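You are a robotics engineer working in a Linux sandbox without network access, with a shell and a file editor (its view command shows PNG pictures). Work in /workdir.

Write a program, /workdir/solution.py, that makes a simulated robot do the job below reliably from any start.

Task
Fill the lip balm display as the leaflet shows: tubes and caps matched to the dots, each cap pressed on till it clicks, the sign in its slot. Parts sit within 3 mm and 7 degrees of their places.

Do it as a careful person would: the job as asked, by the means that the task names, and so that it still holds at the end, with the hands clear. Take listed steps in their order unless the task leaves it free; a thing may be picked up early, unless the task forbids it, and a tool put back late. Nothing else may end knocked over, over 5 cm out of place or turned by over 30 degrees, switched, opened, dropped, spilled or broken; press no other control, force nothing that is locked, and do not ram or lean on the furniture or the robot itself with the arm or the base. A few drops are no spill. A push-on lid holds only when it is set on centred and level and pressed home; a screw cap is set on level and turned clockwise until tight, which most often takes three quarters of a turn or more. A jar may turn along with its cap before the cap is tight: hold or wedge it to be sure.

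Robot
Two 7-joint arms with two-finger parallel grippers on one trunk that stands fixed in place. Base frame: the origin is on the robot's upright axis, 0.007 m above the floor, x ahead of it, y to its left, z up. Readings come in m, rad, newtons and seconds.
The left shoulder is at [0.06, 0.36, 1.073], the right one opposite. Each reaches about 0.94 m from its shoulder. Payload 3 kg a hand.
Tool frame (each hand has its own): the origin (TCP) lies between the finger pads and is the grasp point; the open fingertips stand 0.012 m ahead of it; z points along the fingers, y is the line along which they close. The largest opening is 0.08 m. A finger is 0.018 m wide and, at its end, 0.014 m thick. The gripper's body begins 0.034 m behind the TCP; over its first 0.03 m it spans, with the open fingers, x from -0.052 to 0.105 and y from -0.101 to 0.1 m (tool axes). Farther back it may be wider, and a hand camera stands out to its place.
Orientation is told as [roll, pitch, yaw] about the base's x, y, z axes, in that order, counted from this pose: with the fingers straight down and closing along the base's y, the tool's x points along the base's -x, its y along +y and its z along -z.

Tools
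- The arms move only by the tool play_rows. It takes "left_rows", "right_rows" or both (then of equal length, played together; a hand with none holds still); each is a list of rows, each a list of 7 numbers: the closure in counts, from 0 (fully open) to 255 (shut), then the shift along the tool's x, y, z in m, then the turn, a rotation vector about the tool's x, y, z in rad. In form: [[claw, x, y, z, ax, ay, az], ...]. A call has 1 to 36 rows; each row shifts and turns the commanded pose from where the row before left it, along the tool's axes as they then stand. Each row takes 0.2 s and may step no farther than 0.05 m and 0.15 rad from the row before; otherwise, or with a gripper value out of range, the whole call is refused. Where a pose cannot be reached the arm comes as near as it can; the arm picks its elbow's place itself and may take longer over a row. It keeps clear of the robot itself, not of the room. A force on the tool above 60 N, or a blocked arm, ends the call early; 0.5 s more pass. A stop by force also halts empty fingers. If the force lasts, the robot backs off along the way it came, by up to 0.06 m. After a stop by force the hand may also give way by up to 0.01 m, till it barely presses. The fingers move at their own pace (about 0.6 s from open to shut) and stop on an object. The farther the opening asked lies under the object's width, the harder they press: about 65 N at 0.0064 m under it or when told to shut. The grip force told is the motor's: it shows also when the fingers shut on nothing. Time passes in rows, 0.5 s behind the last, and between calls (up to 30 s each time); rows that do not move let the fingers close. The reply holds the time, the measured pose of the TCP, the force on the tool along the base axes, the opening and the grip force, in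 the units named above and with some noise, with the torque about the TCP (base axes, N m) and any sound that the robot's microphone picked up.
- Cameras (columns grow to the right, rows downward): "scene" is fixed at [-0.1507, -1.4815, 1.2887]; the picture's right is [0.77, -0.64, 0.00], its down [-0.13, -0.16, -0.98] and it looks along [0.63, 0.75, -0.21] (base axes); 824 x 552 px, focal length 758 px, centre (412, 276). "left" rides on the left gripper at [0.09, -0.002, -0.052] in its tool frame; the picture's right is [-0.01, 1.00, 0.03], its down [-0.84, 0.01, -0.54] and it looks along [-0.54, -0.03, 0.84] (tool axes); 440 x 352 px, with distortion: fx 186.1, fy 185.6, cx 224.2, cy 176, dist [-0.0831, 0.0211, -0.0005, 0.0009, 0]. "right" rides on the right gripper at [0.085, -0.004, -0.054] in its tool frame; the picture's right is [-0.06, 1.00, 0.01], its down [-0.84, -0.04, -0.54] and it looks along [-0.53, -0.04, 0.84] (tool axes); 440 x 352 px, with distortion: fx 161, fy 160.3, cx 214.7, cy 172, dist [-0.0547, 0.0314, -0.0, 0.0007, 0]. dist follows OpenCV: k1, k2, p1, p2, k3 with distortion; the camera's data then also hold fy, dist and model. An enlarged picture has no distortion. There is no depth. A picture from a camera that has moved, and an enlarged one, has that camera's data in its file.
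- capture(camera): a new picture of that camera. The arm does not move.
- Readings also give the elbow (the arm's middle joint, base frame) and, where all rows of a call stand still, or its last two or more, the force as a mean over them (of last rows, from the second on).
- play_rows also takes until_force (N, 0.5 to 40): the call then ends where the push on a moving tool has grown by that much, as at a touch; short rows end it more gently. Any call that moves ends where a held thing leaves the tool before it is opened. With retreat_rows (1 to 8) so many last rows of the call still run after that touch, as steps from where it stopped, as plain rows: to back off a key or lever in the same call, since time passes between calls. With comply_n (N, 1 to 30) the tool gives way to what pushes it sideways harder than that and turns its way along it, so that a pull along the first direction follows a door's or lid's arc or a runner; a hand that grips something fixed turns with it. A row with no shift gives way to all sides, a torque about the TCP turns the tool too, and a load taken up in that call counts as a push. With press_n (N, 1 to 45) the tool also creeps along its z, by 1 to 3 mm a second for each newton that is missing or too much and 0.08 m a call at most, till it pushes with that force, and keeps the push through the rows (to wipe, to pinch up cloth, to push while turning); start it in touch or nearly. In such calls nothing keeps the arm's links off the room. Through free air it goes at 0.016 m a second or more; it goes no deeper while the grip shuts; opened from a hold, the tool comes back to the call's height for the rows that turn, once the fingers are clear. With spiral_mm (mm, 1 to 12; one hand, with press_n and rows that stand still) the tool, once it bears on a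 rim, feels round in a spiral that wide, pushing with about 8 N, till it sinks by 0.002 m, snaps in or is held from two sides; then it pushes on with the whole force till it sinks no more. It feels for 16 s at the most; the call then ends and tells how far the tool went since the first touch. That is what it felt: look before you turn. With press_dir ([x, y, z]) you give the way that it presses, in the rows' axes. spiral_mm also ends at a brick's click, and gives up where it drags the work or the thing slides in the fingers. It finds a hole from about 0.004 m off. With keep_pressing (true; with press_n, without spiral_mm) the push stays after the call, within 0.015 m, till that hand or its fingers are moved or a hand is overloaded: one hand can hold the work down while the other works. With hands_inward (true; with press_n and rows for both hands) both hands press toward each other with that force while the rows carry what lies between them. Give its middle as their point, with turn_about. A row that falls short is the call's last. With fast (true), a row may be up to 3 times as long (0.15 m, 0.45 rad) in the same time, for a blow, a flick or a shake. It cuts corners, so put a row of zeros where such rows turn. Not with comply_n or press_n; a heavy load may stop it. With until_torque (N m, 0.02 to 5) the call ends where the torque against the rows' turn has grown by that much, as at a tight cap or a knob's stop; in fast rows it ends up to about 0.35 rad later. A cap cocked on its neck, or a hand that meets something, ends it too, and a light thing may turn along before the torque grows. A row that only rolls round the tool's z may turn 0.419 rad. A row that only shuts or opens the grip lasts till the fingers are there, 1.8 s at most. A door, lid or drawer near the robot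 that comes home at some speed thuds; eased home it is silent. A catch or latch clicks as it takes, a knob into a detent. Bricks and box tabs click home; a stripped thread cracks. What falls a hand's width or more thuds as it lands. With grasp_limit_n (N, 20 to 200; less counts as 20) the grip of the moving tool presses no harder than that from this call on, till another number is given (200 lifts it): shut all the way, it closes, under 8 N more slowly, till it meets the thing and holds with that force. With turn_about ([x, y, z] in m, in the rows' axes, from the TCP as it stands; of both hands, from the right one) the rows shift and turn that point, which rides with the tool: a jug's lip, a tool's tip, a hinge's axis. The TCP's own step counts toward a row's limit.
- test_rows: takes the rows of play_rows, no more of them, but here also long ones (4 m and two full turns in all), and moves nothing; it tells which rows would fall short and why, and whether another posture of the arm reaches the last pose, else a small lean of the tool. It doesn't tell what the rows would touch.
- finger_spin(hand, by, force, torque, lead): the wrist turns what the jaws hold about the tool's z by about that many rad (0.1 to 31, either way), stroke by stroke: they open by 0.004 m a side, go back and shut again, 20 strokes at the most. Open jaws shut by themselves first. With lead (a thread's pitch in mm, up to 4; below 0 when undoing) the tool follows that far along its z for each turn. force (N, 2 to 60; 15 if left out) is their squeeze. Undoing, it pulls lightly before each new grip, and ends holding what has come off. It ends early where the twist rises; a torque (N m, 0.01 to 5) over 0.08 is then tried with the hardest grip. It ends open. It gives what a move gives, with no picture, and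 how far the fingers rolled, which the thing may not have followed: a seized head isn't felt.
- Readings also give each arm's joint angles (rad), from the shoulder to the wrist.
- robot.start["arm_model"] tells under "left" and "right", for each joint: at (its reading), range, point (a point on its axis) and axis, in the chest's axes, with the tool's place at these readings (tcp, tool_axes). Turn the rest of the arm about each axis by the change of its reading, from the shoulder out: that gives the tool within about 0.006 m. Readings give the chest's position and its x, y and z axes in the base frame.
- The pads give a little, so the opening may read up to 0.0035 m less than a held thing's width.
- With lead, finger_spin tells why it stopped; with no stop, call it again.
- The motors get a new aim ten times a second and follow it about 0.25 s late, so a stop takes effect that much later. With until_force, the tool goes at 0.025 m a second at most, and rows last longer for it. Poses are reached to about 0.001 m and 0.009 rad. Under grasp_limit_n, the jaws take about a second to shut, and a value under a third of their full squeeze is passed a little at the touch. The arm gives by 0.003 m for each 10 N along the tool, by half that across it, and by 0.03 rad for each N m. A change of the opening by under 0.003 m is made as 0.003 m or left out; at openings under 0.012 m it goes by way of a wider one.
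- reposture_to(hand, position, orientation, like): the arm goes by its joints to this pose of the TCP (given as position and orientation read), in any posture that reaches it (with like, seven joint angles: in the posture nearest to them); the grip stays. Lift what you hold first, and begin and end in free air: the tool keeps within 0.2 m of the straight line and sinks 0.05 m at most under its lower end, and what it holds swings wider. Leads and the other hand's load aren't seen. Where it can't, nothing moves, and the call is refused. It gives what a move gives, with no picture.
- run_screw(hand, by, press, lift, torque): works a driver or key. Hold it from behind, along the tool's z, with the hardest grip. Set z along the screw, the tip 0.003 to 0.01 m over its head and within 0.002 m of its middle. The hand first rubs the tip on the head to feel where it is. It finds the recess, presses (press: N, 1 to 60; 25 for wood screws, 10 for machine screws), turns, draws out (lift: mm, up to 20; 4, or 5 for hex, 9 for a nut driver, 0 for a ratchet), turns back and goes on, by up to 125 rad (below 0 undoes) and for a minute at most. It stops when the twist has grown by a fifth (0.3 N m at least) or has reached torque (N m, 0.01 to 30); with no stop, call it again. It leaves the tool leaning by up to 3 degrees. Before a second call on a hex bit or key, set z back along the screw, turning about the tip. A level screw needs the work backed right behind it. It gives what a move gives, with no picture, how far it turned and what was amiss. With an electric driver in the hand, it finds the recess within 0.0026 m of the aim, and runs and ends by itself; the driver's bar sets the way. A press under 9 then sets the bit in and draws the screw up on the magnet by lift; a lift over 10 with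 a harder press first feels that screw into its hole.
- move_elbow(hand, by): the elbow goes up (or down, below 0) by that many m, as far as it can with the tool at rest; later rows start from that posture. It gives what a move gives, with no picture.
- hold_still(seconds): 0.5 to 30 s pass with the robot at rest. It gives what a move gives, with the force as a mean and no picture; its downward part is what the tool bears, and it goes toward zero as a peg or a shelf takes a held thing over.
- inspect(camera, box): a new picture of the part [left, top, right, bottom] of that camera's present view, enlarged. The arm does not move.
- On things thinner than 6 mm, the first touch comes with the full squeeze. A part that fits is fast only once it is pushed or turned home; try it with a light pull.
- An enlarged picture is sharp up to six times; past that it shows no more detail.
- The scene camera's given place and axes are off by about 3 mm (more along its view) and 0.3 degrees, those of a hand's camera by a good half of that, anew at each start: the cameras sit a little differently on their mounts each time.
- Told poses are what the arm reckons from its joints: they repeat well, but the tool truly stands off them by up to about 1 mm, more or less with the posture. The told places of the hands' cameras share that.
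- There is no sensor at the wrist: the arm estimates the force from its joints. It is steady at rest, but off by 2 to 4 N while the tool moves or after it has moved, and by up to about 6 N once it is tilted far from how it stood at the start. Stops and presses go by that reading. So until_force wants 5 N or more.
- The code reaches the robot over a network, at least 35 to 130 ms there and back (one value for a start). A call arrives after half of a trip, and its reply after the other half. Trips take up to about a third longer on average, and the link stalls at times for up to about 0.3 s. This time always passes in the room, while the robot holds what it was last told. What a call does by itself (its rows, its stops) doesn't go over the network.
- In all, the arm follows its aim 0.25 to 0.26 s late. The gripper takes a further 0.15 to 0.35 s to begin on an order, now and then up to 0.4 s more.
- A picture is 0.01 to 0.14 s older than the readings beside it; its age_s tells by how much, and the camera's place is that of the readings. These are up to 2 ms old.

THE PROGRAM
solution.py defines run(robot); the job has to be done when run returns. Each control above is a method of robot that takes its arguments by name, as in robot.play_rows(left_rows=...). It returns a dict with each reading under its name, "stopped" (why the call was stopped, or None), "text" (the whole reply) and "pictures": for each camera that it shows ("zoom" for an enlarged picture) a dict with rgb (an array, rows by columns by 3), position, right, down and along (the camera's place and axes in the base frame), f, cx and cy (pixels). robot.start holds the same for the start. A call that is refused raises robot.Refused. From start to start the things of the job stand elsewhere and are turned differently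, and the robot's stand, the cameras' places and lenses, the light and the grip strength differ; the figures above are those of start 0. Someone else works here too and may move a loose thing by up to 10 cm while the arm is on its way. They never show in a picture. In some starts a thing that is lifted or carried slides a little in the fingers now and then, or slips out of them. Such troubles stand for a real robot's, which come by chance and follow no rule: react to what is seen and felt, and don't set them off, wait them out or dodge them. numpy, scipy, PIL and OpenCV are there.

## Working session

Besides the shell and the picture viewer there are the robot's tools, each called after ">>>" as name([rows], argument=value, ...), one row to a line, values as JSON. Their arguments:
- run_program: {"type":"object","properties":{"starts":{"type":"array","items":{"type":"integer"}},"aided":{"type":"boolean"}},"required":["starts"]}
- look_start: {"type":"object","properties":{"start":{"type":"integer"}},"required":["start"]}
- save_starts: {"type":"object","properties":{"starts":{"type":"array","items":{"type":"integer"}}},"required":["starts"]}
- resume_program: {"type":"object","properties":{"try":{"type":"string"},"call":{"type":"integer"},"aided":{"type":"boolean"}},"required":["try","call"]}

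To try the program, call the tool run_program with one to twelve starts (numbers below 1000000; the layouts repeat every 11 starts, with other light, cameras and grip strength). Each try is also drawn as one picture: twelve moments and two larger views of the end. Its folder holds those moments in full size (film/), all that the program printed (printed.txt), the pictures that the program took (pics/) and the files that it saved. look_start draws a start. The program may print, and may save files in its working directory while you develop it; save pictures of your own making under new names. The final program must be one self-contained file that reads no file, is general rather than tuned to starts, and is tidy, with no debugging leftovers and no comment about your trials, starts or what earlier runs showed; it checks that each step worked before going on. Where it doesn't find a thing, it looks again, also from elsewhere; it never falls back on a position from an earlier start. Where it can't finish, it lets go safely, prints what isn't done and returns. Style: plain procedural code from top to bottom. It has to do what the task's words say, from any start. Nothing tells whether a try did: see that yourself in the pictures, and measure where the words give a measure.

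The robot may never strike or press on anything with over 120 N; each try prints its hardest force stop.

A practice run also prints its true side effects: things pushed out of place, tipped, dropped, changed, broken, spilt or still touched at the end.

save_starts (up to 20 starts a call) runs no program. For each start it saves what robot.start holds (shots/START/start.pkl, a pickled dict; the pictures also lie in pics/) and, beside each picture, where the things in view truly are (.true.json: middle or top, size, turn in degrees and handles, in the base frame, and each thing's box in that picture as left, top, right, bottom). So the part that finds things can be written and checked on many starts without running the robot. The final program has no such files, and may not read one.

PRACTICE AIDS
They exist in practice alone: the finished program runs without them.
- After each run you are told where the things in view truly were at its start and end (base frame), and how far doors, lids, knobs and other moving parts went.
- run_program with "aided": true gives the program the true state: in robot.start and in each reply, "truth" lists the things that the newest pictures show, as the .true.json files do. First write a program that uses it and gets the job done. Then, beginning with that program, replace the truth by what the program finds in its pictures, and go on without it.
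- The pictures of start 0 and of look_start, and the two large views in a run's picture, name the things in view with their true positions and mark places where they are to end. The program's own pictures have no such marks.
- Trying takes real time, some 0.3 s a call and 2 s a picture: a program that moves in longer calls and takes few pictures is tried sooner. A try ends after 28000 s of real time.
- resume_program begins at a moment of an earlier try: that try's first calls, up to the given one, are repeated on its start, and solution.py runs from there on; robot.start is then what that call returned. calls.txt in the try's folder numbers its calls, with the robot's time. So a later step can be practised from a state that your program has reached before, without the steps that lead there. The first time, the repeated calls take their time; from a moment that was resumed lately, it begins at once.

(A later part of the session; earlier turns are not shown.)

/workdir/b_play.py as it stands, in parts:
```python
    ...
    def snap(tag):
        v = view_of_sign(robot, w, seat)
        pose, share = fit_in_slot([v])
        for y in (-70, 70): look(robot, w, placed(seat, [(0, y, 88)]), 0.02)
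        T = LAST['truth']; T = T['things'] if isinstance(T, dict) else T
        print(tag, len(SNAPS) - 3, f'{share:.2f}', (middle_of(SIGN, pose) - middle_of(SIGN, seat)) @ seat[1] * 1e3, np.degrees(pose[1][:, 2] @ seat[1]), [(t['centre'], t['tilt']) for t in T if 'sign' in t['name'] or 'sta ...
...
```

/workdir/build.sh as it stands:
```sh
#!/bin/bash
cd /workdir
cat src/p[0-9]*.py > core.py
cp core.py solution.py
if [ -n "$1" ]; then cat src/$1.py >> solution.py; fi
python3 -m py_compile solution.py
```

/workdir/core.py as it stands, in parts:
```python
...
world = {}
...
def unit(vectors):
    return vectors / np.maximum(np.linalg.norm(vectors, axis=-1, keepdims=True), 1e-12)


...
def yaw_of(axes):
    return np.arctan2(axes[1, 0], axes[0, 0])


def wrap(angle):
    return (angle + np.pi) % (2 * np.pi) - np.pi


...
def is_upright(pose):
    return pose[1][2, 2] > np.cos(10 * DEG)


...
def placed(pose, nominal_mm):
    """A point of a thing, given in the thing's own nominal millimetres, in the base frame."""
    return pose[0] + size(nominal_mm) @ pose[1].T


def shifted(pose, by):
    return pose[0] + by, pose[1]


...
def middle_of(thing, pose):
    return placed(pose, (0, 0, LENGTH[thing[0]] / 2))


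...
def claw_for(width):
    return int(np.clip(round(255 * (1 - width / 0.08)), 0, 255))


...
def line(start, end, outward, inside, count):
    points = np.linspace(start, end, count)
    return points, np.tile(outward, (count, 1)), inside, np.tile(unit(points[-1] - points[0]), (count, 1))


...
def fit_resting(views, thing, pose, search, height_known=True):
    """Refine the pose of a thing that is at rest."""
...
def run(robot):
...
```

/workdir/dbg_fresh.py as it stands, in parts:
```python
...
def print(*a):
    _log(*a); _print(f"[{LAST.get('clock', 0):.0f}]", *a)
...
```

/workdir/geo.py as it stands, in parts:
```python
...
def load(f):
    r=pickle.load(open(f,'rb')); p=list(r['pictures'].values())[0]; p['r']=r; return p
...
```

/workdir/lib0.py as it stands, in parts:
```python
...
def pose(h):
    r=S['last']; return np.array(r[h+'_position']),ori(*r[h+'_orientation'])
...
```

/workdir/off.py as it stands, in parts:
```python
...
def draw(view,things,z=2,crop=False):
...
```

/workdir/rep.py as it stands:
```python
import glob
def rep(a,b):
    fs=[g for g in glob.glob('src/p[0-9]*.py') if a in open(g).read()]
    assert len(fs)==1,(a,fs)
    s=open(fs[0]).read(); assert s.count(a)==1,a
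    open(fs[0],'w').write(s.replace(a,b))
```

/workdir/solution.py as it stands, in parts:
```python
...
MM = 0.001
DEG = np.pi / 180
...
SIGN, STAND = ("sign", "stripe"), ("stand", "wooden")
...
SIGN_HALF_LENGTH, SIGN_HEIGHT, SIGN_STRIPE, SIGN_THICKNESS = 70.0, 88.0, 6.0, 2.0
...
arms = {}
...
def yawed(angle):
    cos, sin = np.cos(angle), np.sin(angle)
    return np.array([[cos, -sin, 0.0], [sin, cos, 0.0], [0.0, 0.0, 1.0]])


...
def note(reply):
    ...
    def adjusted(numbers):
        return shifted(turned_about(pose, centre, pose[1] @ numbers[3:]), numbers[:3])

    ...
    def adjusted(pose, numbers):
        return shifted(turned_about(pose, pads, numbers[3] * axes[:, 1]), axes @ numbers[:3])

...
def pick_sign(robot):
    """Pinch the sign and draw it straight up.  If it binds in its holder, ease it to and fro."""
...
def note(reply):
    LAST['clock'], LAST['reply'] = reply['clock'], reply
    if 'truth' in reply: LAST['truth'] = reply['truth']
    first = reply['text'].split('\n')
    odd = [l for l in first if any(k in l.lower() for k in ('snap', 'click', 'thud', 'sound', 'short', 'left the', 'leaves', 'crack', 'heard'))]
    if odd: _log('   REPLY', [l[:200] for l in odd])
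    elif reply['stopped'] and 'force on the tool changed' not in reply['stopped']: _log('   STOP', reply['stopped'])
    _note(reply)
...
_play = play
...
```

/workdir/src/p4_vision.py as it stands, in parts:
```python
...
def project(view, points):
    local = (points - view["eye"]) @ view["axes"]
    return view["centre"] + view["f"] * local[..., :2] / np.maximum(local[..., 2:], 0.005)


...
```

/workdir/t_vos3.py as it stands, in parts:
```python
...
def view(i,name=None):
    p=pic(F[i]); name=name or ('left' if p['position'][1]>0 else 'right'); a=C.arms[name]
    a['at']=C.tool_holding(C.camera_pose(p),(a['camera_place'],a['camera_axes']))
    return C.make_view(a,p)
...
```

```bash
cd /workdir && sed -n '/^def edge_/,/^def fit_pose/p' src/p4_vision.py | head -130; grep -n "^def " src/p4_vision.py; cat off.py | head -40; cat > t_edgeon.py <<'EOF'
import glob,pickle,numpy as np,core as C,snap
out=[]
for d in sorted(glob.glob('runs/0[2-6]*/snaps.pkl')):
    r=d.split('/')[1]
    if int(r[:3])<27: continue
    try: S,F=snap.run(r)
    except Exception: continue
    if len(S)!=len(F): continue
    for i,s in enumerate(S):
        if s[3]=='approach>look_at' and C.SIGN in s[0]['loose'] and s[1][s[2]]['claw']==C.claw_for(C.SIGN_PICK_OPENING):
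            v=snap.load(r,i); pose=C.world['loose'][C.SIGN]
            seen,share=C.fit_resting([v],C.SIGN,pose,0.005)
            top=(0,0,88)
            face=C.unit(v['eye']-C.placed(pose,top))@pose[1][:,0]
            out.append((share,r,i,face,(C.placed(seen,top)-C.placed(pose,top))@pose[1][:,0]*1e3))
    snap._c.clear()
out.sort()
print(len(out),np.percentile([o[0] for o in out],[5,10,25,50,75]))
for o in out[:16]: print('%.2f %s %d face=%.2f shift=%.1f'%o)
pickle.dump(out,open('v/edgeon.pkl','wb'))
EOF
python3 t_edgeon.py
```

```text
5:def camera_pose(picture):
10:def make_view(arm, picture):
23:def set_colours(view):
28:def look(robot, arm, points, margin=0.01):
44:def project(view, points):
49:def rays(view, pixels):
54:def on_level(view, pixels, height):
59:def pixels_per_metre(view, point):
63:def in_picture(view, pixels, margin=0):
68:def sample(image, pixels):
73:def colour_map(view, colour):
84:def colour_mask(view, colour):
97:def blobs(view, colour, least=6):
104:def balance_white(view):
119:def line(start, end, outward, inside, count):
124:def arc(centre, a, b, radius, angles, inside, outward=None):
131:def find_edges(view, pixels, normals, inside, reach, sheen):
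162:def match_outline(view, strokes, reach, hidden):
178:def fit_outline(views, outline, spread, search, hidden):
218:def fit_pose(views, thing, pose, shift, turning, search, pivot=(0, 0, 0)):
237:def pad_outline(tool, width):
249:def stand_outline(pose):
272:def round_outline(pose, view, radius, low, high, inside, chamfers, count):
299:def tube_outline(pose, view, colour):
309:def shows_face(view, pose):
314:def sign_outline(pose, view, face_on):
332:def outline_of(thing, pose, view, first_guess):
import pickle,numpy as np,cv2,core as C
from geo import truth,STARTS,hcat
np.set_printoptions(precision=2,suppress=True,linewidth=170)
def getview(h,f):
    r=pickle.load(open(f,'rb')); rd=dict(r['readings']); rd['text']=''
    C.note(rd)
    return C.make_view(C.arms[h],r['pictures']['zoom'])
def setup(s):
    d=f'runs/006_start{s}/'; g=truth(s)
    C.world.update(mat=0.75,scale=0.96,stand=None,loose={},done=set(),clicks=0,far=0)
    for h,side in (('left',1),('right',-1)):
        m=pickle.load(open(d+f'pad_{h}.pkl','rb'))['mount']; l,_,rr=np.linalg.svd(m['R'])
        C.arms[h]=dict(name=h,side=side,shoulder=np.array([0.06,0.36*side,1.073]),held=None,camera_axes=l@rr,camera_place=m['t'],camera_shift=np.zeros(3),white=np.ones(3),width=0.08)
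    for h,arm in C.arms.items():
        v=getview(h,d+f'pad_{h}.pkl');T=v['tool']
        n,share,cnt=C.fit_outline([v],lambda n,view:C.pad_outline((T[0]+v['axes']@n,T[1]),arm['width']),[0.001,0.001,0.003],0.006,lambda v,p:np.zeros(len(p),bool))
        arm['camera_shift']=-arm['camera_axes']@n
        C.balance_white(getview(h,d+f'wide_{h}.pkl'))
    return d,g
def draw(view,things,z=2,crop=False):
    im=np.clip(255*(view['rgb']/255)**0.75,0,255).astype(np.uint8)[:,:,::-1]
    im=cv2.resize(im,None,fx=z,fy=z,interpolation=cv2.INTER_CUBIC)
    for thing,pose in things.items():
        strokes=C.outline_of(thing,pose,view,pose)
        n,e,vis,found=C.match_outline(view,strokes,3,C.hidden_test(thing,('tube',thing[1])))
        px=C.project(view,np.concatenate([s[0] for s in strokes]))
        for p,q,v,f in zip(px,e,vis,found):
            if not np.all(np.abs(p)<5000): continue
            ok=f and np.linalg.norm(p-q)<1.3
            cv2.circle(im,tuple(np.round(((p+0.5)*z-0.5)*4).astype(int).tolist()),4,(0,255,0) if ok else (0,0,255) if v else (255,128,0),-1,cv2.LINE_AA,2)
    if crop:
        lo=np.maximum((px.min(0)-12)*z,0).astype(int);hi=((px.max(0)+12)*z).astype(int); im=im[lo[1]:hi[1],lo[0]:hi[0]]
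    return im[::-1,::-1].copy()
def grid(ims,cols):
    rows=[hcat(ims[i:i+cols]) for i in range(0,len(ims),cols)];W=max(r.shape[1] for r in rows)
    return np.vstack([np.pad(r,((0,3),(0,W-r.shape[1]),(0,0))) for r in rows])
85 [0.4  0.5  0.62 0.82 0.87]
0.00 041_start55 75 face=-0.02 shift=-2.6
0.00 041_start55 89 face=-0.03 shift=-2.7
0.38 027_start36 138 face=-0.01 shift=-3.4
0.40 050_start76 106 face=-0.02 shift=1.1
0.40 061_start100 15 face=-0.14 shift=-0.6
0.42 050_start76 120 face=-0.02 shift=1.3
0.42 053_start95 106 face=-0.10 shift=0.4
0.43 061_start12 15 face=-0.10 shift=0.1
0.50 029_start3 15 face=-0.09 shift=-0.3
0.50 047_start59 98 face=-0.11 shift=-0.4
0.50 061_start23 15 face=-0.12 shift=0.6
0.52 028_start37 107 face=-0.12 shift=0.0
0.52 028_start38 96 face=-0.03 shift=0.2
0.52 049_start60 15 face=-0.05 shift=-1.0
0.52 061_start67 15 face=-0.11 shift=0.7
0.53 061_start56 15 face=-0.06 shift=0.7
```

```bash
cd /workdir && sed -n 119,217p src/p4_vision.py; cat > t_edgeon2.py <<'EOF'
import pickle,numpy as np,cv2,core as C,snap,sys
out=pickle.load(open('v/edgeon.pkl','rb'))
ims=[]
for share,r,i,face,_ in [out[k] for k in map(int,sys.argv[1:])]:
    v=snap.load(r,i); pose=C.world['loose'][C.SIGN]
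    seen,share=C.fit_resting([v],C.SIGN,pose,0.005)
    im=snap.draw(v,{C.SIGN:seen},3)
    px=C.project(v,C.placed(seen,[(0,-70,88),(0,70,88)])).mean(0)
    cx=int(np.clip(im.shape[1]-px[0]*3,110,im.shape[1]-110))
    im=im[:,cx-110:cx+110].copy(); cv2.putText(im,f'{r[:3]}/{r[9:]} {share:.2f}',(5,25),0,0.7,(0,0,255),2); ims.append(im)
cv2.imwrite('v/t.png',np.hstack(ims))
EOF
python3 t_edgeon2.py 0 2 3 4 6 7 9 12
```

```text
def line(start, end, outward, inside, count):
    points = np.linspace(start, end, count)
    return points, np.tile(outward, (count, 1)), inside, np.tile(unit(points[-1] - points[0]), (count, 1))


def arc(centre, a, b, radius, angles, inside, outward=None):
    spokes = np.cos(angles)[:, None] * a + np.sin(angles)[:, None] * b
    along = -np.sin(angles)[:, None] * a + np.cos(angles)[:, None] * b
    outward = spokes if outward is None else np.broadcast_to(outward, spokes.shape)
    return centre + radius * spokes, outward, inside, along


def find_edges(view, pixels, normals, inside, reach, sheen):
    """Along each normal, the offset in pixels of the best edge of the wanted kind, and whether there is one.

    A glossy part may show its colour only from sheen pixels inside its edge.
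    """
    steps = np.arange(-np.ceil(reach) - 3, np.ceil(reach) + 3.1, 0.5)
    track = pixels[:, None] + steps[:, None] * normals[:, None]
    side = normals[:, None, ::-1] * [1.2, -1.2]
    strip = (sample(view["rgb"], track) + sample(view["rgb"], track + side) + sample(view["rgb"], track - side)) / 3
    change = strip[:, 8:-4] - strip[:, 4:-8]
    strength = np.linalg.norm(change, axis=2)
    if inside in COLOURS:
        deep, within, beyond = (sample(colour_map(view, inside), track[:, 6:-6] + away * normals[:, None])
                                for away in (-sheen, -3, 3))
        fitting = np.clip(np.maximum(deep, within) - beyond, 0, 1)
    elif inside == "any":
        fitting = np.ones_like(strength)
    else:
        fitting = (change.sum(axis=2) > 0) == (inside == "dark")
    offsets = steps[6:-6]
    peak = np.zeros_like(strength, bool)
    peak[:, 1:-1] = (strength[:, 1:-1] >= strength[:, :-2]) & (strength[:, 1:-1] > strength[:, 2:])
    contrast = strength / (strip[:, 6:-6].mean(axis=2) + 40)
    score = peak * fitting * np.minimum(contrast, 0.5) * (contrast > 0.045) * np.exp(-0.7 * (offsets / reach) ** 2)
    best = np.clip(score.argmax(axis=1), 1, len(offsets) - 2)
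    rows = np.arange(len(best))
    before, at, after = strength[rows, best - 1], strength[rows, best], strength[rows, best + 1]
    fine = np.clip((after - before) / np.maximum(2 * (2 * at - before - after), 1e-6), -1, 1)
    return offsets[best] + 0.5 * fine, score[rows, best] > 0.015


def match_outline(view, strokes, reach, hidden):
    """For the outline's points: the normals, the edges' places, which are in sight and which have an edge."""
    points, outward, along = (np.concatenate([stroke[i] for stroke in strokes]) for i in (0, 1, 3))
    insides = np.concatenate([[stroke[2]] * len(stroke[0]) for stroke in strokes])
    pixels = project(view, points)
    normals = unit(project(view, points + 1e-4 * along) - pixels)[:, ::-1] * [1, -1]
    normals *= np.where(np.sum(normals * (project(view, points + 1e-4 * outward) - pixels), axis=1) < 0, -1, 1)[:, None]
    in_sight = in_picture(view, pixels, 4) & ~hidden(view, points)
    offsets, found = np.zeros(len(points)), np.zeros(len(points), bool)
    sheen = max(1.5 * MM * pixels_per_metre(view, points[0]), 3)
    for inside in set(insides[in_sight]):
        chosen = in_sight & (insides == inside)
        offsets[chosen], found[chosen] = find_edges(view, pixels[chosen], normals[chosen], inside, reach, sheen)
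    return normals, pixels + offsets[:, None] * normals, in_sight, found


def fit_outline(views, outline, spread, search, hidden):
    """Adjust the numbers that outline(numbers, view) takes, from zero, till it lies on the pictures' edges.

    spread says how far each number is expected to be off, search how far (m) to look for edges at first.
    Returns the numbers, the share of the visible outline that lies on an edge, and that many points.
    """
    spread = np.asarray(spread, float)
    free = np.flatnonzero(spread > 0)
    numbers = np.zeros(len(spread))

    def pixels_of(values, view):
        return project(view, np.concatenate([stroke[0] for stroke in outline(values, view)]))

    for narrowing in (1.0, 0.7, 0.45, 0.25, 0.1, 0.0):
        misses, slopes, widths, visible = [], [], [], 0
        for view in views:
            strokes = outline(numbers, view)
            # Misses count in pixels, or in quarter millimetres where the pixels are finer than that.
            pixel = 1 / pixels_per_metre(view, strokes[0][0][0])
            grain = max(0.25 * MM / pixel, 1.0)
            reach = float(np.clip(search * narrowing / pixel / grain, 3, 45))
            normals, edges, in_sight, found = match_outline(view, strokes, reach * grain, hidden)
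            normals, now = normals / grain, pixels_of(numbers, view)
            moved = [pixels_of(numbers + 0.01 * spread * (np.arange(len(spread)) == i), view) for i in free]
            slopes.append(np.array([100 * np.sum(normals * (then - now), axis=1) for then in moved]).T[found])
            misses.append(np.sum(normals * (edges - now), axis=1)[found])
            widths.append(np.full(found.sum(), reach))
            visible += in_sight.sum()
        miss, slope, width = np.concatenate(misses), np.concatenate(slopes), np.concatenate(widths)
        step = np.zeros(len(free))
        for tightening in (0.6, 0.4, 0.25, 0.15, 0.1):
            tolerance = np.maximum(width * tightening, 0.7)
            weight = 1 / (1 + ((miss - slope @ step) / tolerance) ** 2) ** 2 / np.maximum(tolerance, 1.0) ** 2
            step = np.linalg.solve((slope.T * weight) @ slope + np.eye(len(free)),
                                   (slope.T * weight) @ miss - numbers[free] / spread[free])
        numbers[free] += step * spread[free]
    good = int(np.sum(np.abs(miss - slope @ step) < 1.3))
    return numbers, good / max(visible, 1), good
```

View /workdir/v/t.png

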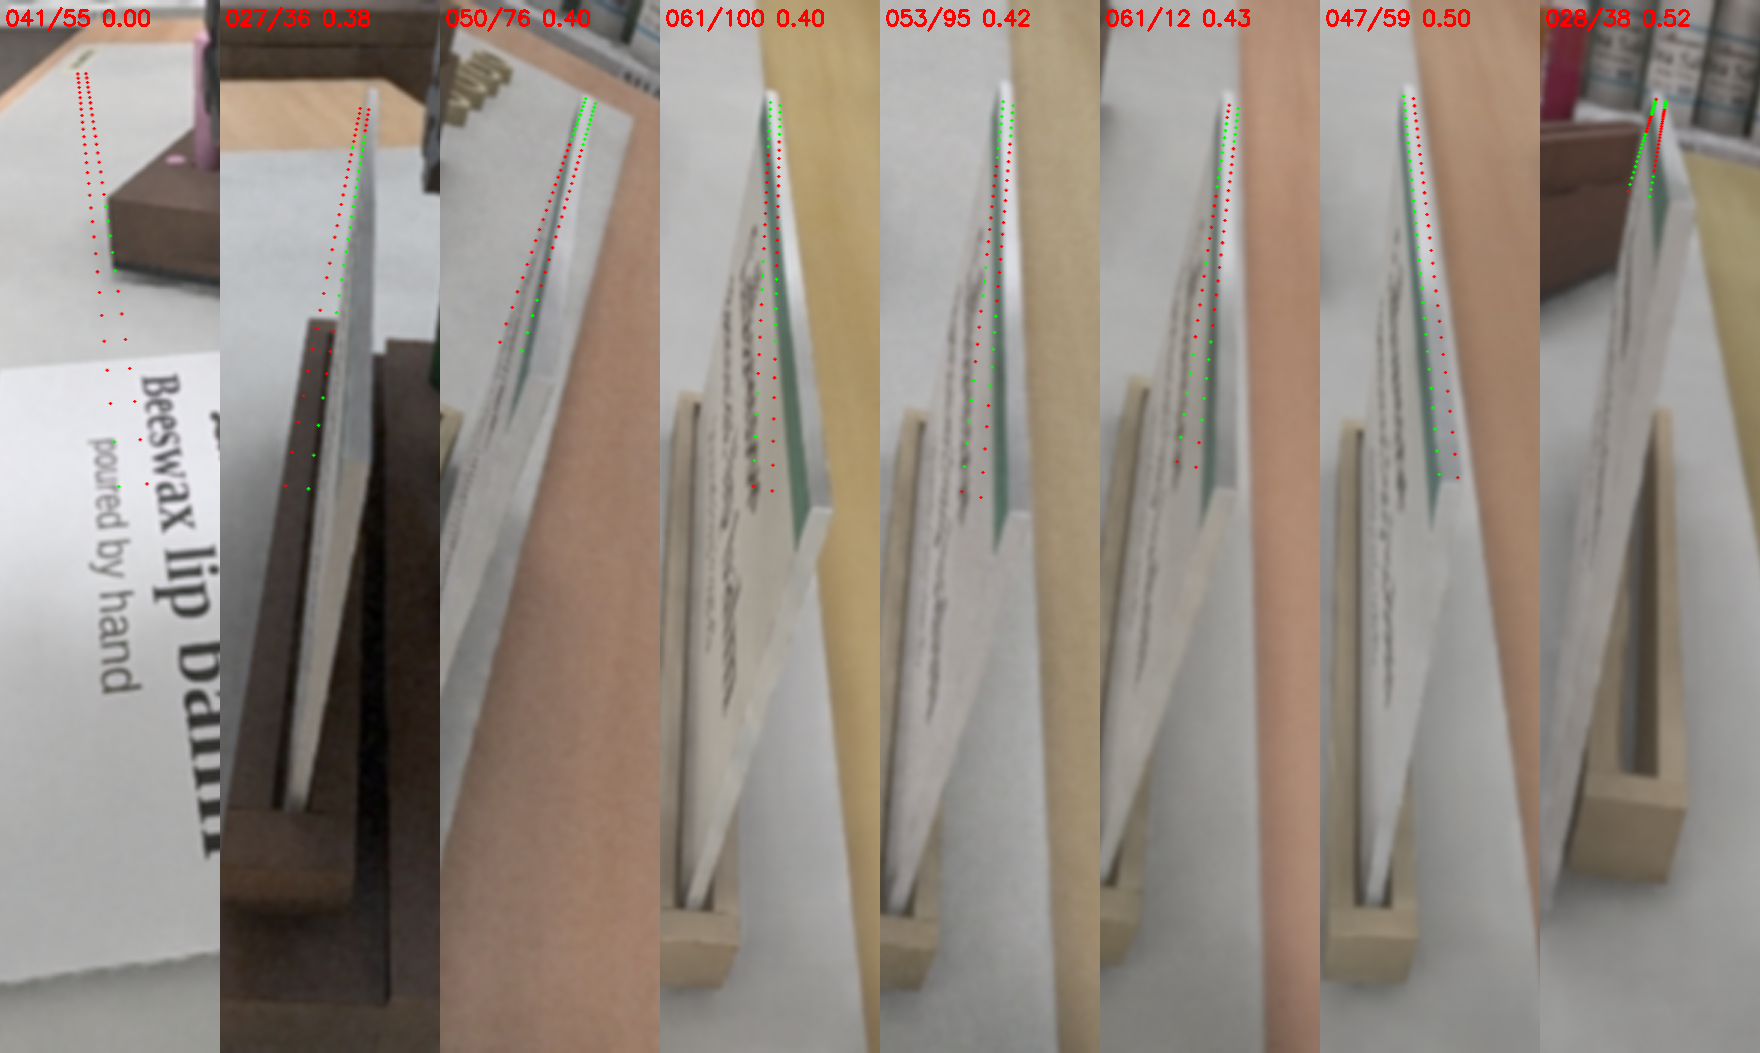

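```bash
cd /workdir && cat > t_edgeon3.py <<'EOF'
import pickle,numpy as np,cv2,core as C,snap,sys
out=pickle.load(open('v/edgeon.pkl','rb'))
rows=[]
V={'one':((0,),0.005),'five':((0,2.5,-2.5,5,-5),0.005),'five2':((0,2.5,-2.5,5,-5),0.002),'seven':((0,2,-2,4,-4,6,-6),0.002)}
for share,r,i,face,_ in out:
    v=snap.load(r,i); pose=C.world['loose'][C.SIGN]
    try:
        T=pickle.load(open(f'runs/{r}/truths.pkl','rb'))[i]; T=T['things'] if isinstance(T,dict) else T
        t=[x for x in T if 'sign' in x['name']][0]
    except Exception: t=None
    row=[]
    for k,(offs,search) in V.items():
        seen,share=max((C.fit_resting([v],C.SIGN,C.shifted(pose,o*1e-3*pose[1][:,0]),search) for o in offs),key=lambda e:e[1])
        ex=(C.middle_of(C.SIGN,seen)-t['centre'])@pose[1][:,0]*1e3 if t else np.nan
        ey=np.degrees(C.wrap(C.yaw_of(seen[1])-np.radians(t['yaw']-90))) if t else np.nan
        row+=[share,ex,ey]
    rows.append(row)
    if len(rows)<22: print(r,i,np.array(row))
R=np.array(rows)[2:]
for n,k in enumerate(V):
    a=R[:,3*n:3*n+3]; print(k,'share',np.percentile(a[:,0],[0,5,10,50]),'x',np.nanmean(a[:,1]).round(2),np.nanstd(a[:,1]).round(2),np.nanmax(abs(a[:,1])).round(1),'yaw',np.nanstd(a[:,2]).round(2),np.nanmax(abs(a[:,2])).round(1))
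EOF
python3 t_edgeon3.py
```

```text
041_start55 75 [  0.   -11.27   1.62   0.   -11.27   1.62   0.    -7.81  -0.78   0.    -7.81  -0.78]
041_start55 89 [  0.   -11.89   2.22   0.   -11.89   2.22   0.   -11.49   1.86   0.   -11.49   1.86]
027_start36 138 [ 0.38  2.85 -1.33  0.48  2.42  0.37  0.53  2.45  0.41  0.47  2.42  0.37]
050_start76 106 [ 0.4  -0.3  -1.01  0.95  1.42  0.48  0.95  1.42  0.47  0.95  1.42  0.48]
061_start100 15 [ 0.4  -4.66 -2.77  0.97  0.89 -0.    0.97  0.93 -0.    0.98  1.42  0.01]
050_start76 120 [ 0.42 -0.2  -1.08  0.93  1.51  0.45  0.93  1.5   0.45  0.93  1.5   0.45]
053_start95 106 [ 0.42 -3.25 -2.67  0.97  1.43 -0.41  0.97  1.44 -0.4   0.95  1.41 -0.4 ]
061_start12 15 [ 0.43 -3.06 -2.13  0.58 -1.64  0.16  0.68 -4.73  0.3   0.68 -4.72  0.3 ]
029_start3 15 [ 0.5  -1.53 -2.02  0.83  1.18  0.03  0.83  1.21  0.02  0.83  1.21  0.02]
047_start59 98 [ 0.5  -2.87  0.02  0.5  -2.87  0.02  0.68 -5.49  0.03  0.68 -5.48  0.03]
061_start23 15 [ 0.5  -3.27  0.02  0.68 -6.23  0.1   0.72 -6.16  0.09  0.72 -6.12  0.09]
028_start37 107 [ 0.52 -2.35  0.07  0.68 -5.45  0.07  0.68 -5.35  0.06  0.68 -5.37  0.07]
028_start38 96 [ 0.52 -1.32 -2.51  1.    2.59 -0.52  1.    2.45 -0.51  1.    2.45 -0.51]
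049_start60 15 [ 0.52 -1.81 -2.66  0.87  1.69 -0.78  0.87  1.64 -0.77  0.87  1.64 -0.77]
061_start67 15 [ 0.52 -2.92  0.14  0.53 -1.61  0.28  0.67 -5.61  0.21  0.67 -5.62  0.21]
061_start56 15 [ 0.53 -2.9  -1.52  0.87 -0.86 -0.03  0.87 -0.95 -0.01  0.87 -0.95 -0.01]
061_start92 15 [ 0.53 -3.48 -1.73  0.82 -1.63 -0.19  0.83 -1.64 -0.19  0.83 -1.64 -0.19]
047_start61 135 [ 0.57 -1.83  0.39  1.    4.51  0.35  0.98  4.47  0.33  1.    4.54  0.34]
029_start0 41 [ 0.58 -0.05 -0.13  0.58 -0.05 -0.13  0.53  0.77  1.61  0.58 -0.04 -0.13]
049_start58 15 [ 0.58 -1.91 -1.65  0.8   0.04 -0.06  0.8   0.05 -0.06  0.8   0.04 -0.06]
053_start99 92 [ 0.58 -0.21 -0.37  0.58 -0.21 -0.37  0.58 -0.21 -0.37  0.58 -0.21 -0.37]
one share [0.38 0.42 0.5  0.83] x -0.31 1.9 4.7 yaw 0.81 2.8
five share [0.48 0.58 0.65 0.85] x 0.06 2.04 6.2 yaw 0.34 1.1
five2 share [0.53 0.64 0.68 0.85] x -0.04 2.24 6.2 yaw 0.39 1.6
seven share [0.47 0.64 0.68 0.85] x -0.04 2.25 6.1 yaw 0.34 1.1
```

```bash
cd /workdir && cat > t_under.py <<'EOF'
import glob,pickle,numpy as np,core as C,snap
out=[]
for d in sorted(glob.glob('runs/0[2-6]*/snaps.pkl')):
    r=d.split('/')[1]
    if int(r[:3])<28: continue
    try: S,F=snap.run(r); TT=pickle.load(open(f'runs/{r}/truths.pkl','rb'))
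    except Exception: continue
    if len(S)!=len(F): continue
    for i,s in enumerate(S):
        if s[3]=='approach>look_at' and s[1][s[2]]['claw']!=C.claw_for(C.SIGN_PICK_OPENING):
            v=snap.load(r,i)
            th=min(C.world['loose'],key=lambda t:np.linalg.norm(C.project(v,C.middle_of(t,C.world['loose'][t]))-(220,176)))
            pose=C.world['loose'][th]
            seen,share=C.fit_resting([v],th,pose,0.005)
            T=TT[i]; T=(T['things'] if isinstance(T,dict) else T) or []
            e=min([np.linalg.norm(C.middle_of(th,pose)-t['centre'])*1e3 for t in T if th[0] in t['name']],default=999)
            out.append((share,r,i,th,e,C.is_upright(pose)))
    snap._c.clear()
out.sort()
there=[o for o in out if o[4]<6]; gone=[o for o in out if o[4]>=6]
print(len(there),np.percentile([o[0] for o in there],[0,1,5,50]))
for o in there[:8]: print(o)
print('gone',[(round(o[0],2),round(o[4])) for o in gone])
EOF
python3 t_under.py
```

```text
560 [0.   0.   0.7  0.94]
(0.0, '028_start42', 41, ('cap', 'orange'), np.float64(1.0761535036953775), np.True_)
(0.0, '050_start69', 47, ('cap', 'green'), np.float64(1.093613187061397), np.True_)
(0.0, '050_start69', 59, ('cap', 'orange'), np.float64(1.1534907541414514), np.True_)
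(0.0, '050_start76', 49, ('cap', 'red'), np.float64(1.1731740700426294), np.True_)
(0.0, '053_start69', 41, ('cap', 'green'), np.float64(1.2314025696778614), np.True_)
(0.0, '053_start69', 53, ('cap', 'orange'), np.float64(0.73555411243655), np.True_)
(0.0, '053_start91', 67, ('cap', 'orange'), np.float64(1.138290402405488), np.True_)
(0.0, '053_start95', 100, ('cap', 'blue'), np.float64(0.8898627327101971), np.True_)
gone [(0.0, 44), (0.0, 57), (0.0, 46), (0.0, 53), (0.0, 55), (0.0, 76), (0.0, 43), (0.0, 60), (0.0, 80), (np.float64(0.24), 8), (np.float64(0.97), 7), (np.float64(0.97), 7), (np.float64(1.0), 7)]
```

```bash
cd /workdir && cat > t_edgeon4.py <<'EOF'
import pickle,numpy as np,cv2,core as C,snap,sys
from core import *
out=pickle.load(open('v/edgeon.pkl','rb'))
orig=C.sign_outline
def variant(n_low,n_top,least):
    def f(pose,view,face_on):
        s=orig(pose,view,face_on)
        if not face_on and abs(FACE)>least:
            x,y,z=pose[1].T; face=np.sign(FACE)
            for level,o,n in ((82,-z,n_low),(88,z,n_top)):
                if n: s.append(line(*placed(pose,[(face,-67,level),(face,67,level)]),o,'stripe',n))
        return s
    return f
V={'plain':orig,'low20':variant(20,0,0.05),'both12':variant(12,12,0.05),'both24':variant(24,24,0.05),'both12all':variant(12,12,0.0)}
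rows=[]
for share,r,i,FACE,_ in out:
    v=snap.load(r,i); pose=C.world['loose'][C.SIGN]
    T=pickle.load(open(f'runs/{r}/truths.pkl','rb'))[i]; T=T['things'] if isinstance(T,dict) else T
    t=([x for x in T or [] if 'sign' in x['name']] or [None])[0]
    row=[]
    for k,f in V.items():
        C.sign_outline=f
        seen,share=max((C.fit_resting([v],C.SIGN,C.shifted(pose,o*1e-3*pose[1][:,0]),0.005) for o in (0,2.5,-2.5,5,-5)),key=lambda e:e[1])
        ex=(C.middle_of(C.SIGN,seen)-t['centre'])@pose[1][:,0]*1e3 if t else np.nan
        ey=np.degrees(C.wrap(C.yaw_of(seen[1])-np.radians(t['yaw']-90))) if t else np.nan
        row+=[share,ex,ey]
    rows.append(row)
    if len(rows)<22 or abs(row[-5])>3.5: print(r,i,f'{FACE:.2f}',t and t['tilt'],np.array(row))
R=np.array(rows)[2:]
for n,k in enumerate(V):
    a=R[:,3*n:3*n+3]; print(k,'share',np.percentile(a[:,0],[0,2,5,10,50]),'x',np.nanmean(a[:,1]).round(2),np.nanstd(a[:,1]).round(2),np.nanmin(a[:,1]).round(1),np.nanmax(a[:,1]).round(1),'yaw',np.nanstd(a[:,2]).round(2),np.nanmax(abs(a[:,2])).round(1))
EOF
python3 t_edgeon4.py; python3 - <<'EOF'
import sys; sys.path.insert(0,'/workdir')
import numpy as np,cv2,core as C,snap
ims=[]
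for r,i in (('028_start42',41),('050_start69',47),('050_start76',49),('053_start69',41),('053_start91',67),('053_start95',100)):
    S,F=snap.run(r); ims.append(np.vstack([cv2.resize(cv2.imread(F[k]),(300,240)) for k in (i-1,i)])); print(r,S[i][4],[l.strip() for l in open(f'runs/{r}/log.txt') if 'Trouble' in l])
cv2.imwrite('v/t.png',np.hstack(ims))
EOF
```

```text
041_start55 75 -0.02 90 [  0.   -11.27   1.62   0.   -11.27   1.62   0.   -11.27   1.62   0.   -11.27   1.62   0.   -11.27   1.62]
041_start55 89 -0.03 90 [  0.   -11.89   2.22   0.   -11.89   2.22   0.   -11.89   2.22   0.   -11.89   2.22   0.   -11.89   2.22]
027_start36 138 -0.01 4 [0.48 2.42 0.37 0.48 2.42 0.37 0.48 2.42 0.37 0.48 2.42 0.37 0.35 2.42 0.37]
050_start76 106 -0.02 0 [0.95 1.42 0.48 0.95 1.42 0.48 0.95 1.42 0.48 0.95 1.42 0.48 0.68 1.42 0.48]
061_start100 15 -0.14 0 [ 0.97  0.89 -0.    0.96 -0.89  0.06  0.94 -0.54  0.06  0.94 -0.55  0.09  0.94 -0.54  0.06]
050_start76 120 -0.02 0 [0.93 1.51 0.45 0.93 1.51 0.45 0.93 1.51 0.45 0.93 1.51 0.45 0.67 1.51 0.45]
053_start95 106 -0.10 0 [ 0.97  1.43 -0.41  0.94 -0.21 -0.28  0.83  0.55 -0.33  0.81  0.74 -0.28  0.83  0.55 -0.33]
061_start12 15 -0.10 0 [ 0.58 -1.64  0.16  0.5   0.05  0.16  0.46 -0.05  0.16  0.39 -0.07  0.17  0.46 -0.05  0.16]
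029_start3 15 -0.09 0 [ 0.83  1.18  0.03  0.81 -0.68  0.07  0.82 -0.55  0.06  0.81 -0.57  0.08  0.82 -0.55  0.06]
047_start59 98 -0.11 0 [ 0.5  -2.87  0.02  0.5  -0.46  0.03  0.49 -0.66  0.04  0.48 -0.43  0.03  0.49 -0.66  0.04]
061_start23 15 -0.12 0 [ 0.68 -6.23  0.1   0.54 -0.74  0.04  0.51 -0.69  0.03  0.53 -0.57  0.04  0.51 -0.69  0.03]
028_start37 107 -0.12 0 [ 0.68 -5.45  0.07  0.56 -0.51  0.1   0.55 -0.61  0.1   0.59 -0.5   0.12  0.55 -0.61  0.1 ]
028_start38 96 -0.03 0 [ 1.    2.59 -0.52  1.    2.59 -0.52  1.    2.59 -0.52  1.    2.59 -0.52  0.86  0.85 -0.54]
049_start60 15 -0.05 0 [ 0.87  1.69 -0.78  0.87  1.69 -0.78  0.87  1.69 -0.78  0.87  1.69 -0.78  0.7   0.55 -0.79]
061_start67 15 -0.11 0 [ 0.53 -1.61  0.28  0.45 -0.9   0.14  0.44 -0.92  0.15  0.38 -0.88  0.15  0.44 -0.92  0.15]
061_start56 15 -0.06 0 [ 0.87 -0.86 -0.03  0.65 -0.86 -0.03  0.62 -0.86 -0.03  0.48 -0.86 -0.03  0.62 -0.86 -0.03]
061_start92 15 -0.06 0 [ 0.82 -1.63 -0.19  0.61 -1.68 -0.19  0.58 -1.69 -0.19  0.47 -1.44 -0.19  0.58 -1.69 -0.19]
047_start61 135 -0.11 0 [1.   4.51 0.35 0.85 0.04 0.3  0.82 0.08 0.29 0.74 0.26 0.3  0.82 0.08 0.29]
029_start0 41 0.02 0 [ 0.58 -0.05 -0.13  0.58 -0.05 -0.13  0.58 -0.05 -0.13  0.58 -0.05 -0.13  0.42 -0.05 -0.13]
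049_start58 15 -0.06 0 [ 0.8   0.04 -0.06  0.61 -1.19 -0.06  0.6  -1.7  -0.06  0.46 -1.11 -0.06  0.6  -1.7  -0.06]
053_start99 92 0.02 0 [ 0.58 -0.21 -0.37  0.58 -0.21 -0.37  0.58 -0.21 -0.37  0.58 -0.21 -0.37  0.42 -0.21 -0.37]
plain share [0.48 0.52 0.58 0.65 0.85] x 0.06 2.04 -6.2 4.5 yaw 0.34 1.1
low20 share [0.45 0.49 0.54 0.59 0.73] x -0.3 1.09 -2.5 3.4 yaw 0.34 1.1
both12 share [0.44 0.48 0.52 0.57 0.72] x -0.26 1.11 -2.5 3.4 yaw 0.34 1.1
both24 share [0.38 0.42 0.45 0.46 0.67] x -0.18 1.05 -2.5 3.4 yaw 0.34 1.1
both12all share [0.35 0.42 0.44 0.49 0.62] x -0.31 1.03 -2.5 2.8 yaw 0.34 1.1
028_start42 211.1 []
050_start69 202.1 []
050_start76 181.7 ['[147] Trouble: the red cap is not under the hand', '[590] Trouble: the sign is not under the hand']
053_start69 179.4 ['[325] Trouble: the orange cap is not under the hand']
053_start91 312.0 ['[140] Trouble: the red cap is no longer between the fingers', '[488] Trouble: the purple cap is not under the hand']
053_start95 529.4 ['[408] Trouble: the blue cap is not under the hand']
```

View /workdir/v/t.png

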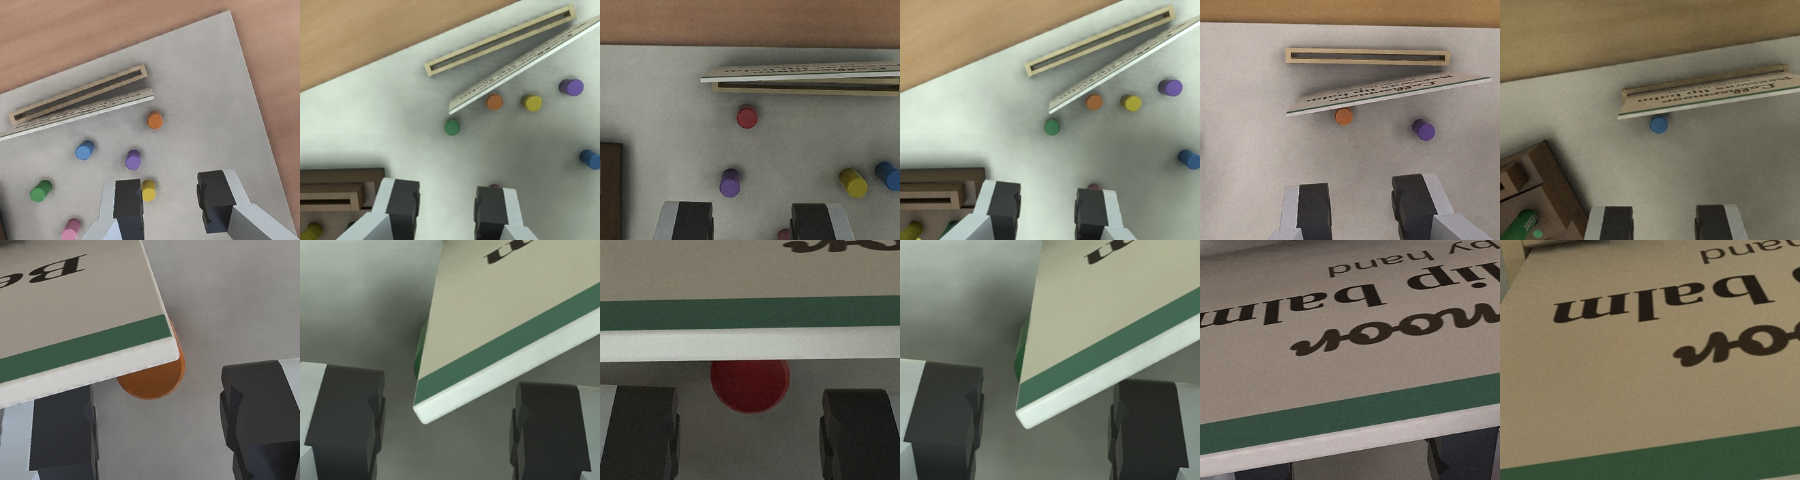

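```bash
cd /workdir && python3 - <<'EOF'
from rep import rep
rep('''def shows_face(view, pose):
    """Whether the sign at this pose is seen from far enough round to show its green stripe."""
    return abs(unit(view["eye"] - placed(pose, (0, 0, SIGN_HEIGHT))) @ pose[1][:, 0]) > 0.3


def sign_outline(pose, view, face_on):
    """The sign's green stripe and its other edges, or, seen edge on, the sides of its bright top."""
    x, y, z = pose[1].T
    half, top, low = SIGN_HALF_LENGTH, SIGN_HEIGHT, SIGN_HEIGHT - SIGN_STRIPE
    if not face_on:
        return [line(*placed(pose, [(face, 3 - half, top), (face, half - 3, top)]), face * x, "light", 30)
                for face in (-SIGN_THICKNESS / 2, SIGN_THICKNESS / 2)]
    face = np.sign((view["eye"] - pose[0]) @ x) * SIGN_THICKNESS / 2
''','''def squareness(view, pose):
    """How squarely the sign's top is seen at this pose, from 0 for edge on to 1 for face on."""
    return abs(unit(view["eye"] - placed(pose, (0, 0, SIGN_HEIGHT))) @ pose[1][:, 0])


def shows_face(view, pose):
    return squareness(view, pose) > FACE_ON


def sign_outline(pose, view, square):
    """The sign's green stripe and its other edges, or, edge on, its bright top and what shows of the stripe."""
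    x, y, z = pose[1].T
    half, top, low = SIGN_HALF_LENGTH, SIGN_HEIGHT, SIGN_HEIGHT - SIGN_STRIPE
    face = np.sign((view["eye"] - pose[0]) @ x) * SIGN_THICKNESS / 2
    if square <= FACE_ON:
        edges = [(side * SIGN_THICKNESS / 2, top, side * x, "light", 30) for side in (-1, 1)]
        if square > EDGE_ON:
            edges.append((face, low, -z, "stripe", 20))
        return [line(*placed(pose, [(across, 3 - half, level), (across, half - 3, level)]), *rest)
                for across, level, *rest in edges]
''')
rep('sign_outline(pose, view, shows_face(view, first_guess))','sign_outline(pose, view, squareness(view, first_guess))')
rep('sign_outline(adjusted(start, n), view, True)','sign_outline(adjusted(start, n), view, 1.0)')
rep('''# The hand in the tool frame, in mm.''','''# The sines of the viewing angles over which the sign's whole face shows, and under which not even its stripe does.
FACE_ON, EDGE_ON = 0.3, 0.07

# The hand in the tool frame, in mm.''')
rep('''    seen, share = fit_resting([view], thing, pose, 0.005)
    arm["in_doubt"] = share < 0.6 or not is_upright(pose)
    if share > 0.4:
''','''    # The sign is seen edge on from here, so a single fit could catch on its lettering.
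    starts = [shifted(pose, off * MM * pose[1][:, 0]) for off in ((0, 2.5, -2.5, 5, -5) if thing == SIGN else (0,))]
    seen, share = max((fit_resting([view], thing, start, 0.005) for start in starts), key=lambda each: each[1])
    arm["in_doubt"] = share < 0.6 or not is_upright(pose)
    if share > 0.35:
''')
EOF
./build.sh; awk 'length>120' solution.py; python3 t_edgeon3.py | tail -4; grep -n "sign_outline\|shows_face" solution.py
```

```text
one share [0.38 0.42 0.52 0.72] x -0.44 1.26 3.8 yaw 0.71 2.7
five share [0.45 0.54 0.59 0.8 ] x -0.29 1.42 6.3 yaw 0.39 1.7
five2 share [0.5  0.53 0.59 0.81] x -0.51 1.79 7.6 yaw 0.39 1.6
seven share [0.47 0.54 0.59 0.81] x -0.52 1.8 7.5 yaw 0.35 1.1
784:def shows_face(view, pose):
788:def sign_outline(pose, view, square):
816:    return sign_outline(pose, view, squareness(view, first_guess)) if kind == "sign" else stand_outline(pose)
1070:    views, fits = [view for view in views if shows_face(view, seat)], [(None, 0.0)]
1096:    return fit_resting([view for view in views if shows_face(view, pose)], SIGN, pose, search, height_known)
1137:        if not shows_face(view, pose) or size(SIGN_STRIPE) * pixels_per_metre(view, stripe[10]) < 5:
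1952:        numbers, share, _ = fit_outline([view], lambda n, _: sign_outline(adjusted(start, n), view, 1.0),
```

```bash
cd /workdir && cat > t_edgeon5.py <<'EOF'
import pickle,numpy as np,cv2,core as C,snap,sys
out=pickle.load(open('v/edgeon.pkl','rb'))
V=(0.07,0.05,0.035,0.02)
rows=[]
for share,r,i,FACE,_ in out[2:]:
    v=snap.load(r,i); pose=C.world['loose'][C.SIGN]
    T=pickle.load(open(f'runs/{r}/truths.pkl','rb'))[i]; T=T['things'] if isinstance(T,dict) else T
    t=([x for x in T or [] if 'sign' in x['name']] or [None])[0]
    row=[]
    for C.EDGE_ON in V:
        seen,share=max((C.fit_resting([v],C.SIGN,C.shifted(pose,o*1e-3*pose[1][:,0]),0.005) for o in (0,2.5,-2.5,5,-5)),key=lambda e:e[1])
        row+=[share,(C.middle_of(C.SIGN,seen)-t['centre'])@pose[1][:,0]*1e3 if t else np.nan]
    rows.append(row)
    if np.nanmax(np.abs(row[1::2]+[0]))>2.6: print(r,i,f'{FACE:.3f}',np.array(row))
R=np.array(rows)
for n,k in enumerate(V):
    a=R[:,2*n:2*n+2]; print(k,'share',np.percentile(a[:,0],[0,2,5,10,50]),'x',np.nanstd(a[:,1]).round(2),np.nanmin(a[:,1]).round(1),np.nanmax(a[:,1]).round(1))
EOF
python3 t_edgeon5.py
```

```text
061_start111 15 -0.093 [ 0.65 -6.29  0.62 -0.16  0.62 -0.16  0.62 -0.16]
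027_start32 92 -0.047 [0.97 3.43 0.97 3.43 0.74 0.41 0.74 0.41]
047_start65 92 -0.067 [ 0.98  3.22  0.91 -0.81  0.91 -0.81  0.91 -0.81]
049_start65 15 -0.062 [ 0.98  3.81  0.94 -0.64  0.94 -0.64  0.94 -0.64]
0.07 share [0.45 0.49 0.54 0.59 0.8 ] x 1.42 -6.3 3.8
0.05 share [0.45 0.49 0.54 0.59 0.76] x 1.08 -2.5 3.4
0.035 share [0.45 0.49 0.54 0.59 0.73] x 0.95 -2.5 2.4
0.02 share [0.45 0.49 0.53 0.58 0.71] x 0.95 -2.5 2.4
```

```bash
cd /workdir && python3 -c "
from rep import rep
rep('FACE_ON, EDGE_ON = 0.3, 0.07','FACE_ON, EDGE_ON = 0.3, 0.035')" && ./build.sh && cat >> solution.py <<'EOF'

# resume shim: only the lift of pick_sign (development only)
def run(robot):
    world.update(clicks=0, scale=0.943, loose={SIGN: (np.zeros(3), yawed(-4 * DEG))})
    for n in ('left', 'right'): arms[n] = dict(name=n, claw=255, held=None)
    note(robot.start); a = arms['right']; a['aim'] = a['at']; a['held'] = SIGN
    g = globals(); _play = play
    def shown(*p, **k):
        r = _play(*p, **k); print((a['at'][0] * 1e3).round(1), a['force'], a['width']); return r
    g.update(plan_sign=lambda: (0, a, None, None), approach=lambda *p: None, grip=lambda *p: None, play=shown)
    print('pinched', (a['at'][0] * 1e3).round(1), a['force'], a['width'])
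    pick_sign(robot); print('free')
EOF
```

```text
(no output)
```

>>> resume_program(try="056_start111", call=382)

```text
start 111: the program ran to its end; ended at 579 s after 1 calls; force stops 0; side effects: wj balm header is still touched; picture: runs/062_start111/film.png
truly, at the start (base frame, m): lip balm display stand middle [0.787, -0.039, 0.786], turned -98.0 degrees; open lip balm tube middle [0.794, 0.172, 0.789], turned 98.0 degrees; open lip balm tube middle [0.839, 0.158, 0.789], turned -33.0 degrees; open lip balm tube middle [0.757, 0.129, 0.789], turned 79.0 degrees; open lip balm tube middle [0.818, 0.133, 0.789], turned 124.0 degrees; open lip balm tube middle [0.829, 0.277, 0.789], turned -45.0 degrees; open lip balm tube middle [0.846, 0.187, 0.789], turned 54.0 degrees; open lip balm tube middle [0.782, 0.236, 0.789], turned -155.0 degrees; header sign middle [0.872, -0.28, 0.8], turned 86.0 degrees; lip balm cap middle [0.733, -0.292, 0.768], turned -12.0 degrees; lip balm cap middle [0.793, -0.263, 0.768], turned 147.0 degrees; lip balm cap middle [0.815, -0.284, 0.768], turned -39.0 degrees; lip balm cap middle [0.801, -0.331, 0.768], turned -44.0 degrees; lip balm cap middle [0.812, -0.215, 0.768], turned 47.0 degrees; lip balm cap middle [0.741, -0.205, 0.768], turned -52.0 degrees; lip balm cap middle [0.751, -0.338, 0.768], turned 105.0 degrees
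truly, at the end (base frame, m): lip balm display stand middle [0.788, -0.039, 0.786], turned -98.0 degrees; open lip balm tube middle [0.806, 0.022, 0.814], turned 128.0 degrees; open lip balm tube middle [0.801, -0.019, 0.814], turned -143.0 degrees; open lip balm tube middle [0.795, -0.06, 0.814], turned 99.0 degrees; open lip balm tube middle [0.789, -0.101, 0.814], turned 94.0 degrees; open lip balm tube middle [0.762, 0.007, 0.8], turned -5.0 degrees; open lip balm tube middle [0.756, -0.034, 0.8], turned 134.0 degrees; open lip balm tube middle [0.75, -0.075, 0.8], turned 126.0 degrees; header sign middle [0.876, -0.281, 0.819], turned 86.0 degrees; lip balm cap middle [0.806, 0.022, 0.84], turned -32.0 degrees; lip balm cap middle [0.801, -0.019, 0.84], turned -142.0 degrees; lip balm cap middle [0.795, -0.06, 0.84], turned 51.0 degrees; lip balm cap middle [0.789, -0.101, 0.84], turned -24.0 degrees; lip balm cap middle [0.762, 0.007, 0.826], turned 77.0 degrees; lip balm cap middle [0.756, -0.034, 0.826], turned -82.0 degrees; lip balm cap middle [0.75, -0.075, 0.826], turned 86.0 degrees
pinched [ 864.5 -328.2  828.4] [-7.1  1.4  1. ] 0.0041
[ 866.4 -328.6  846.6] [ 0.1  0.5 -1.1] 0.0024
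free
```

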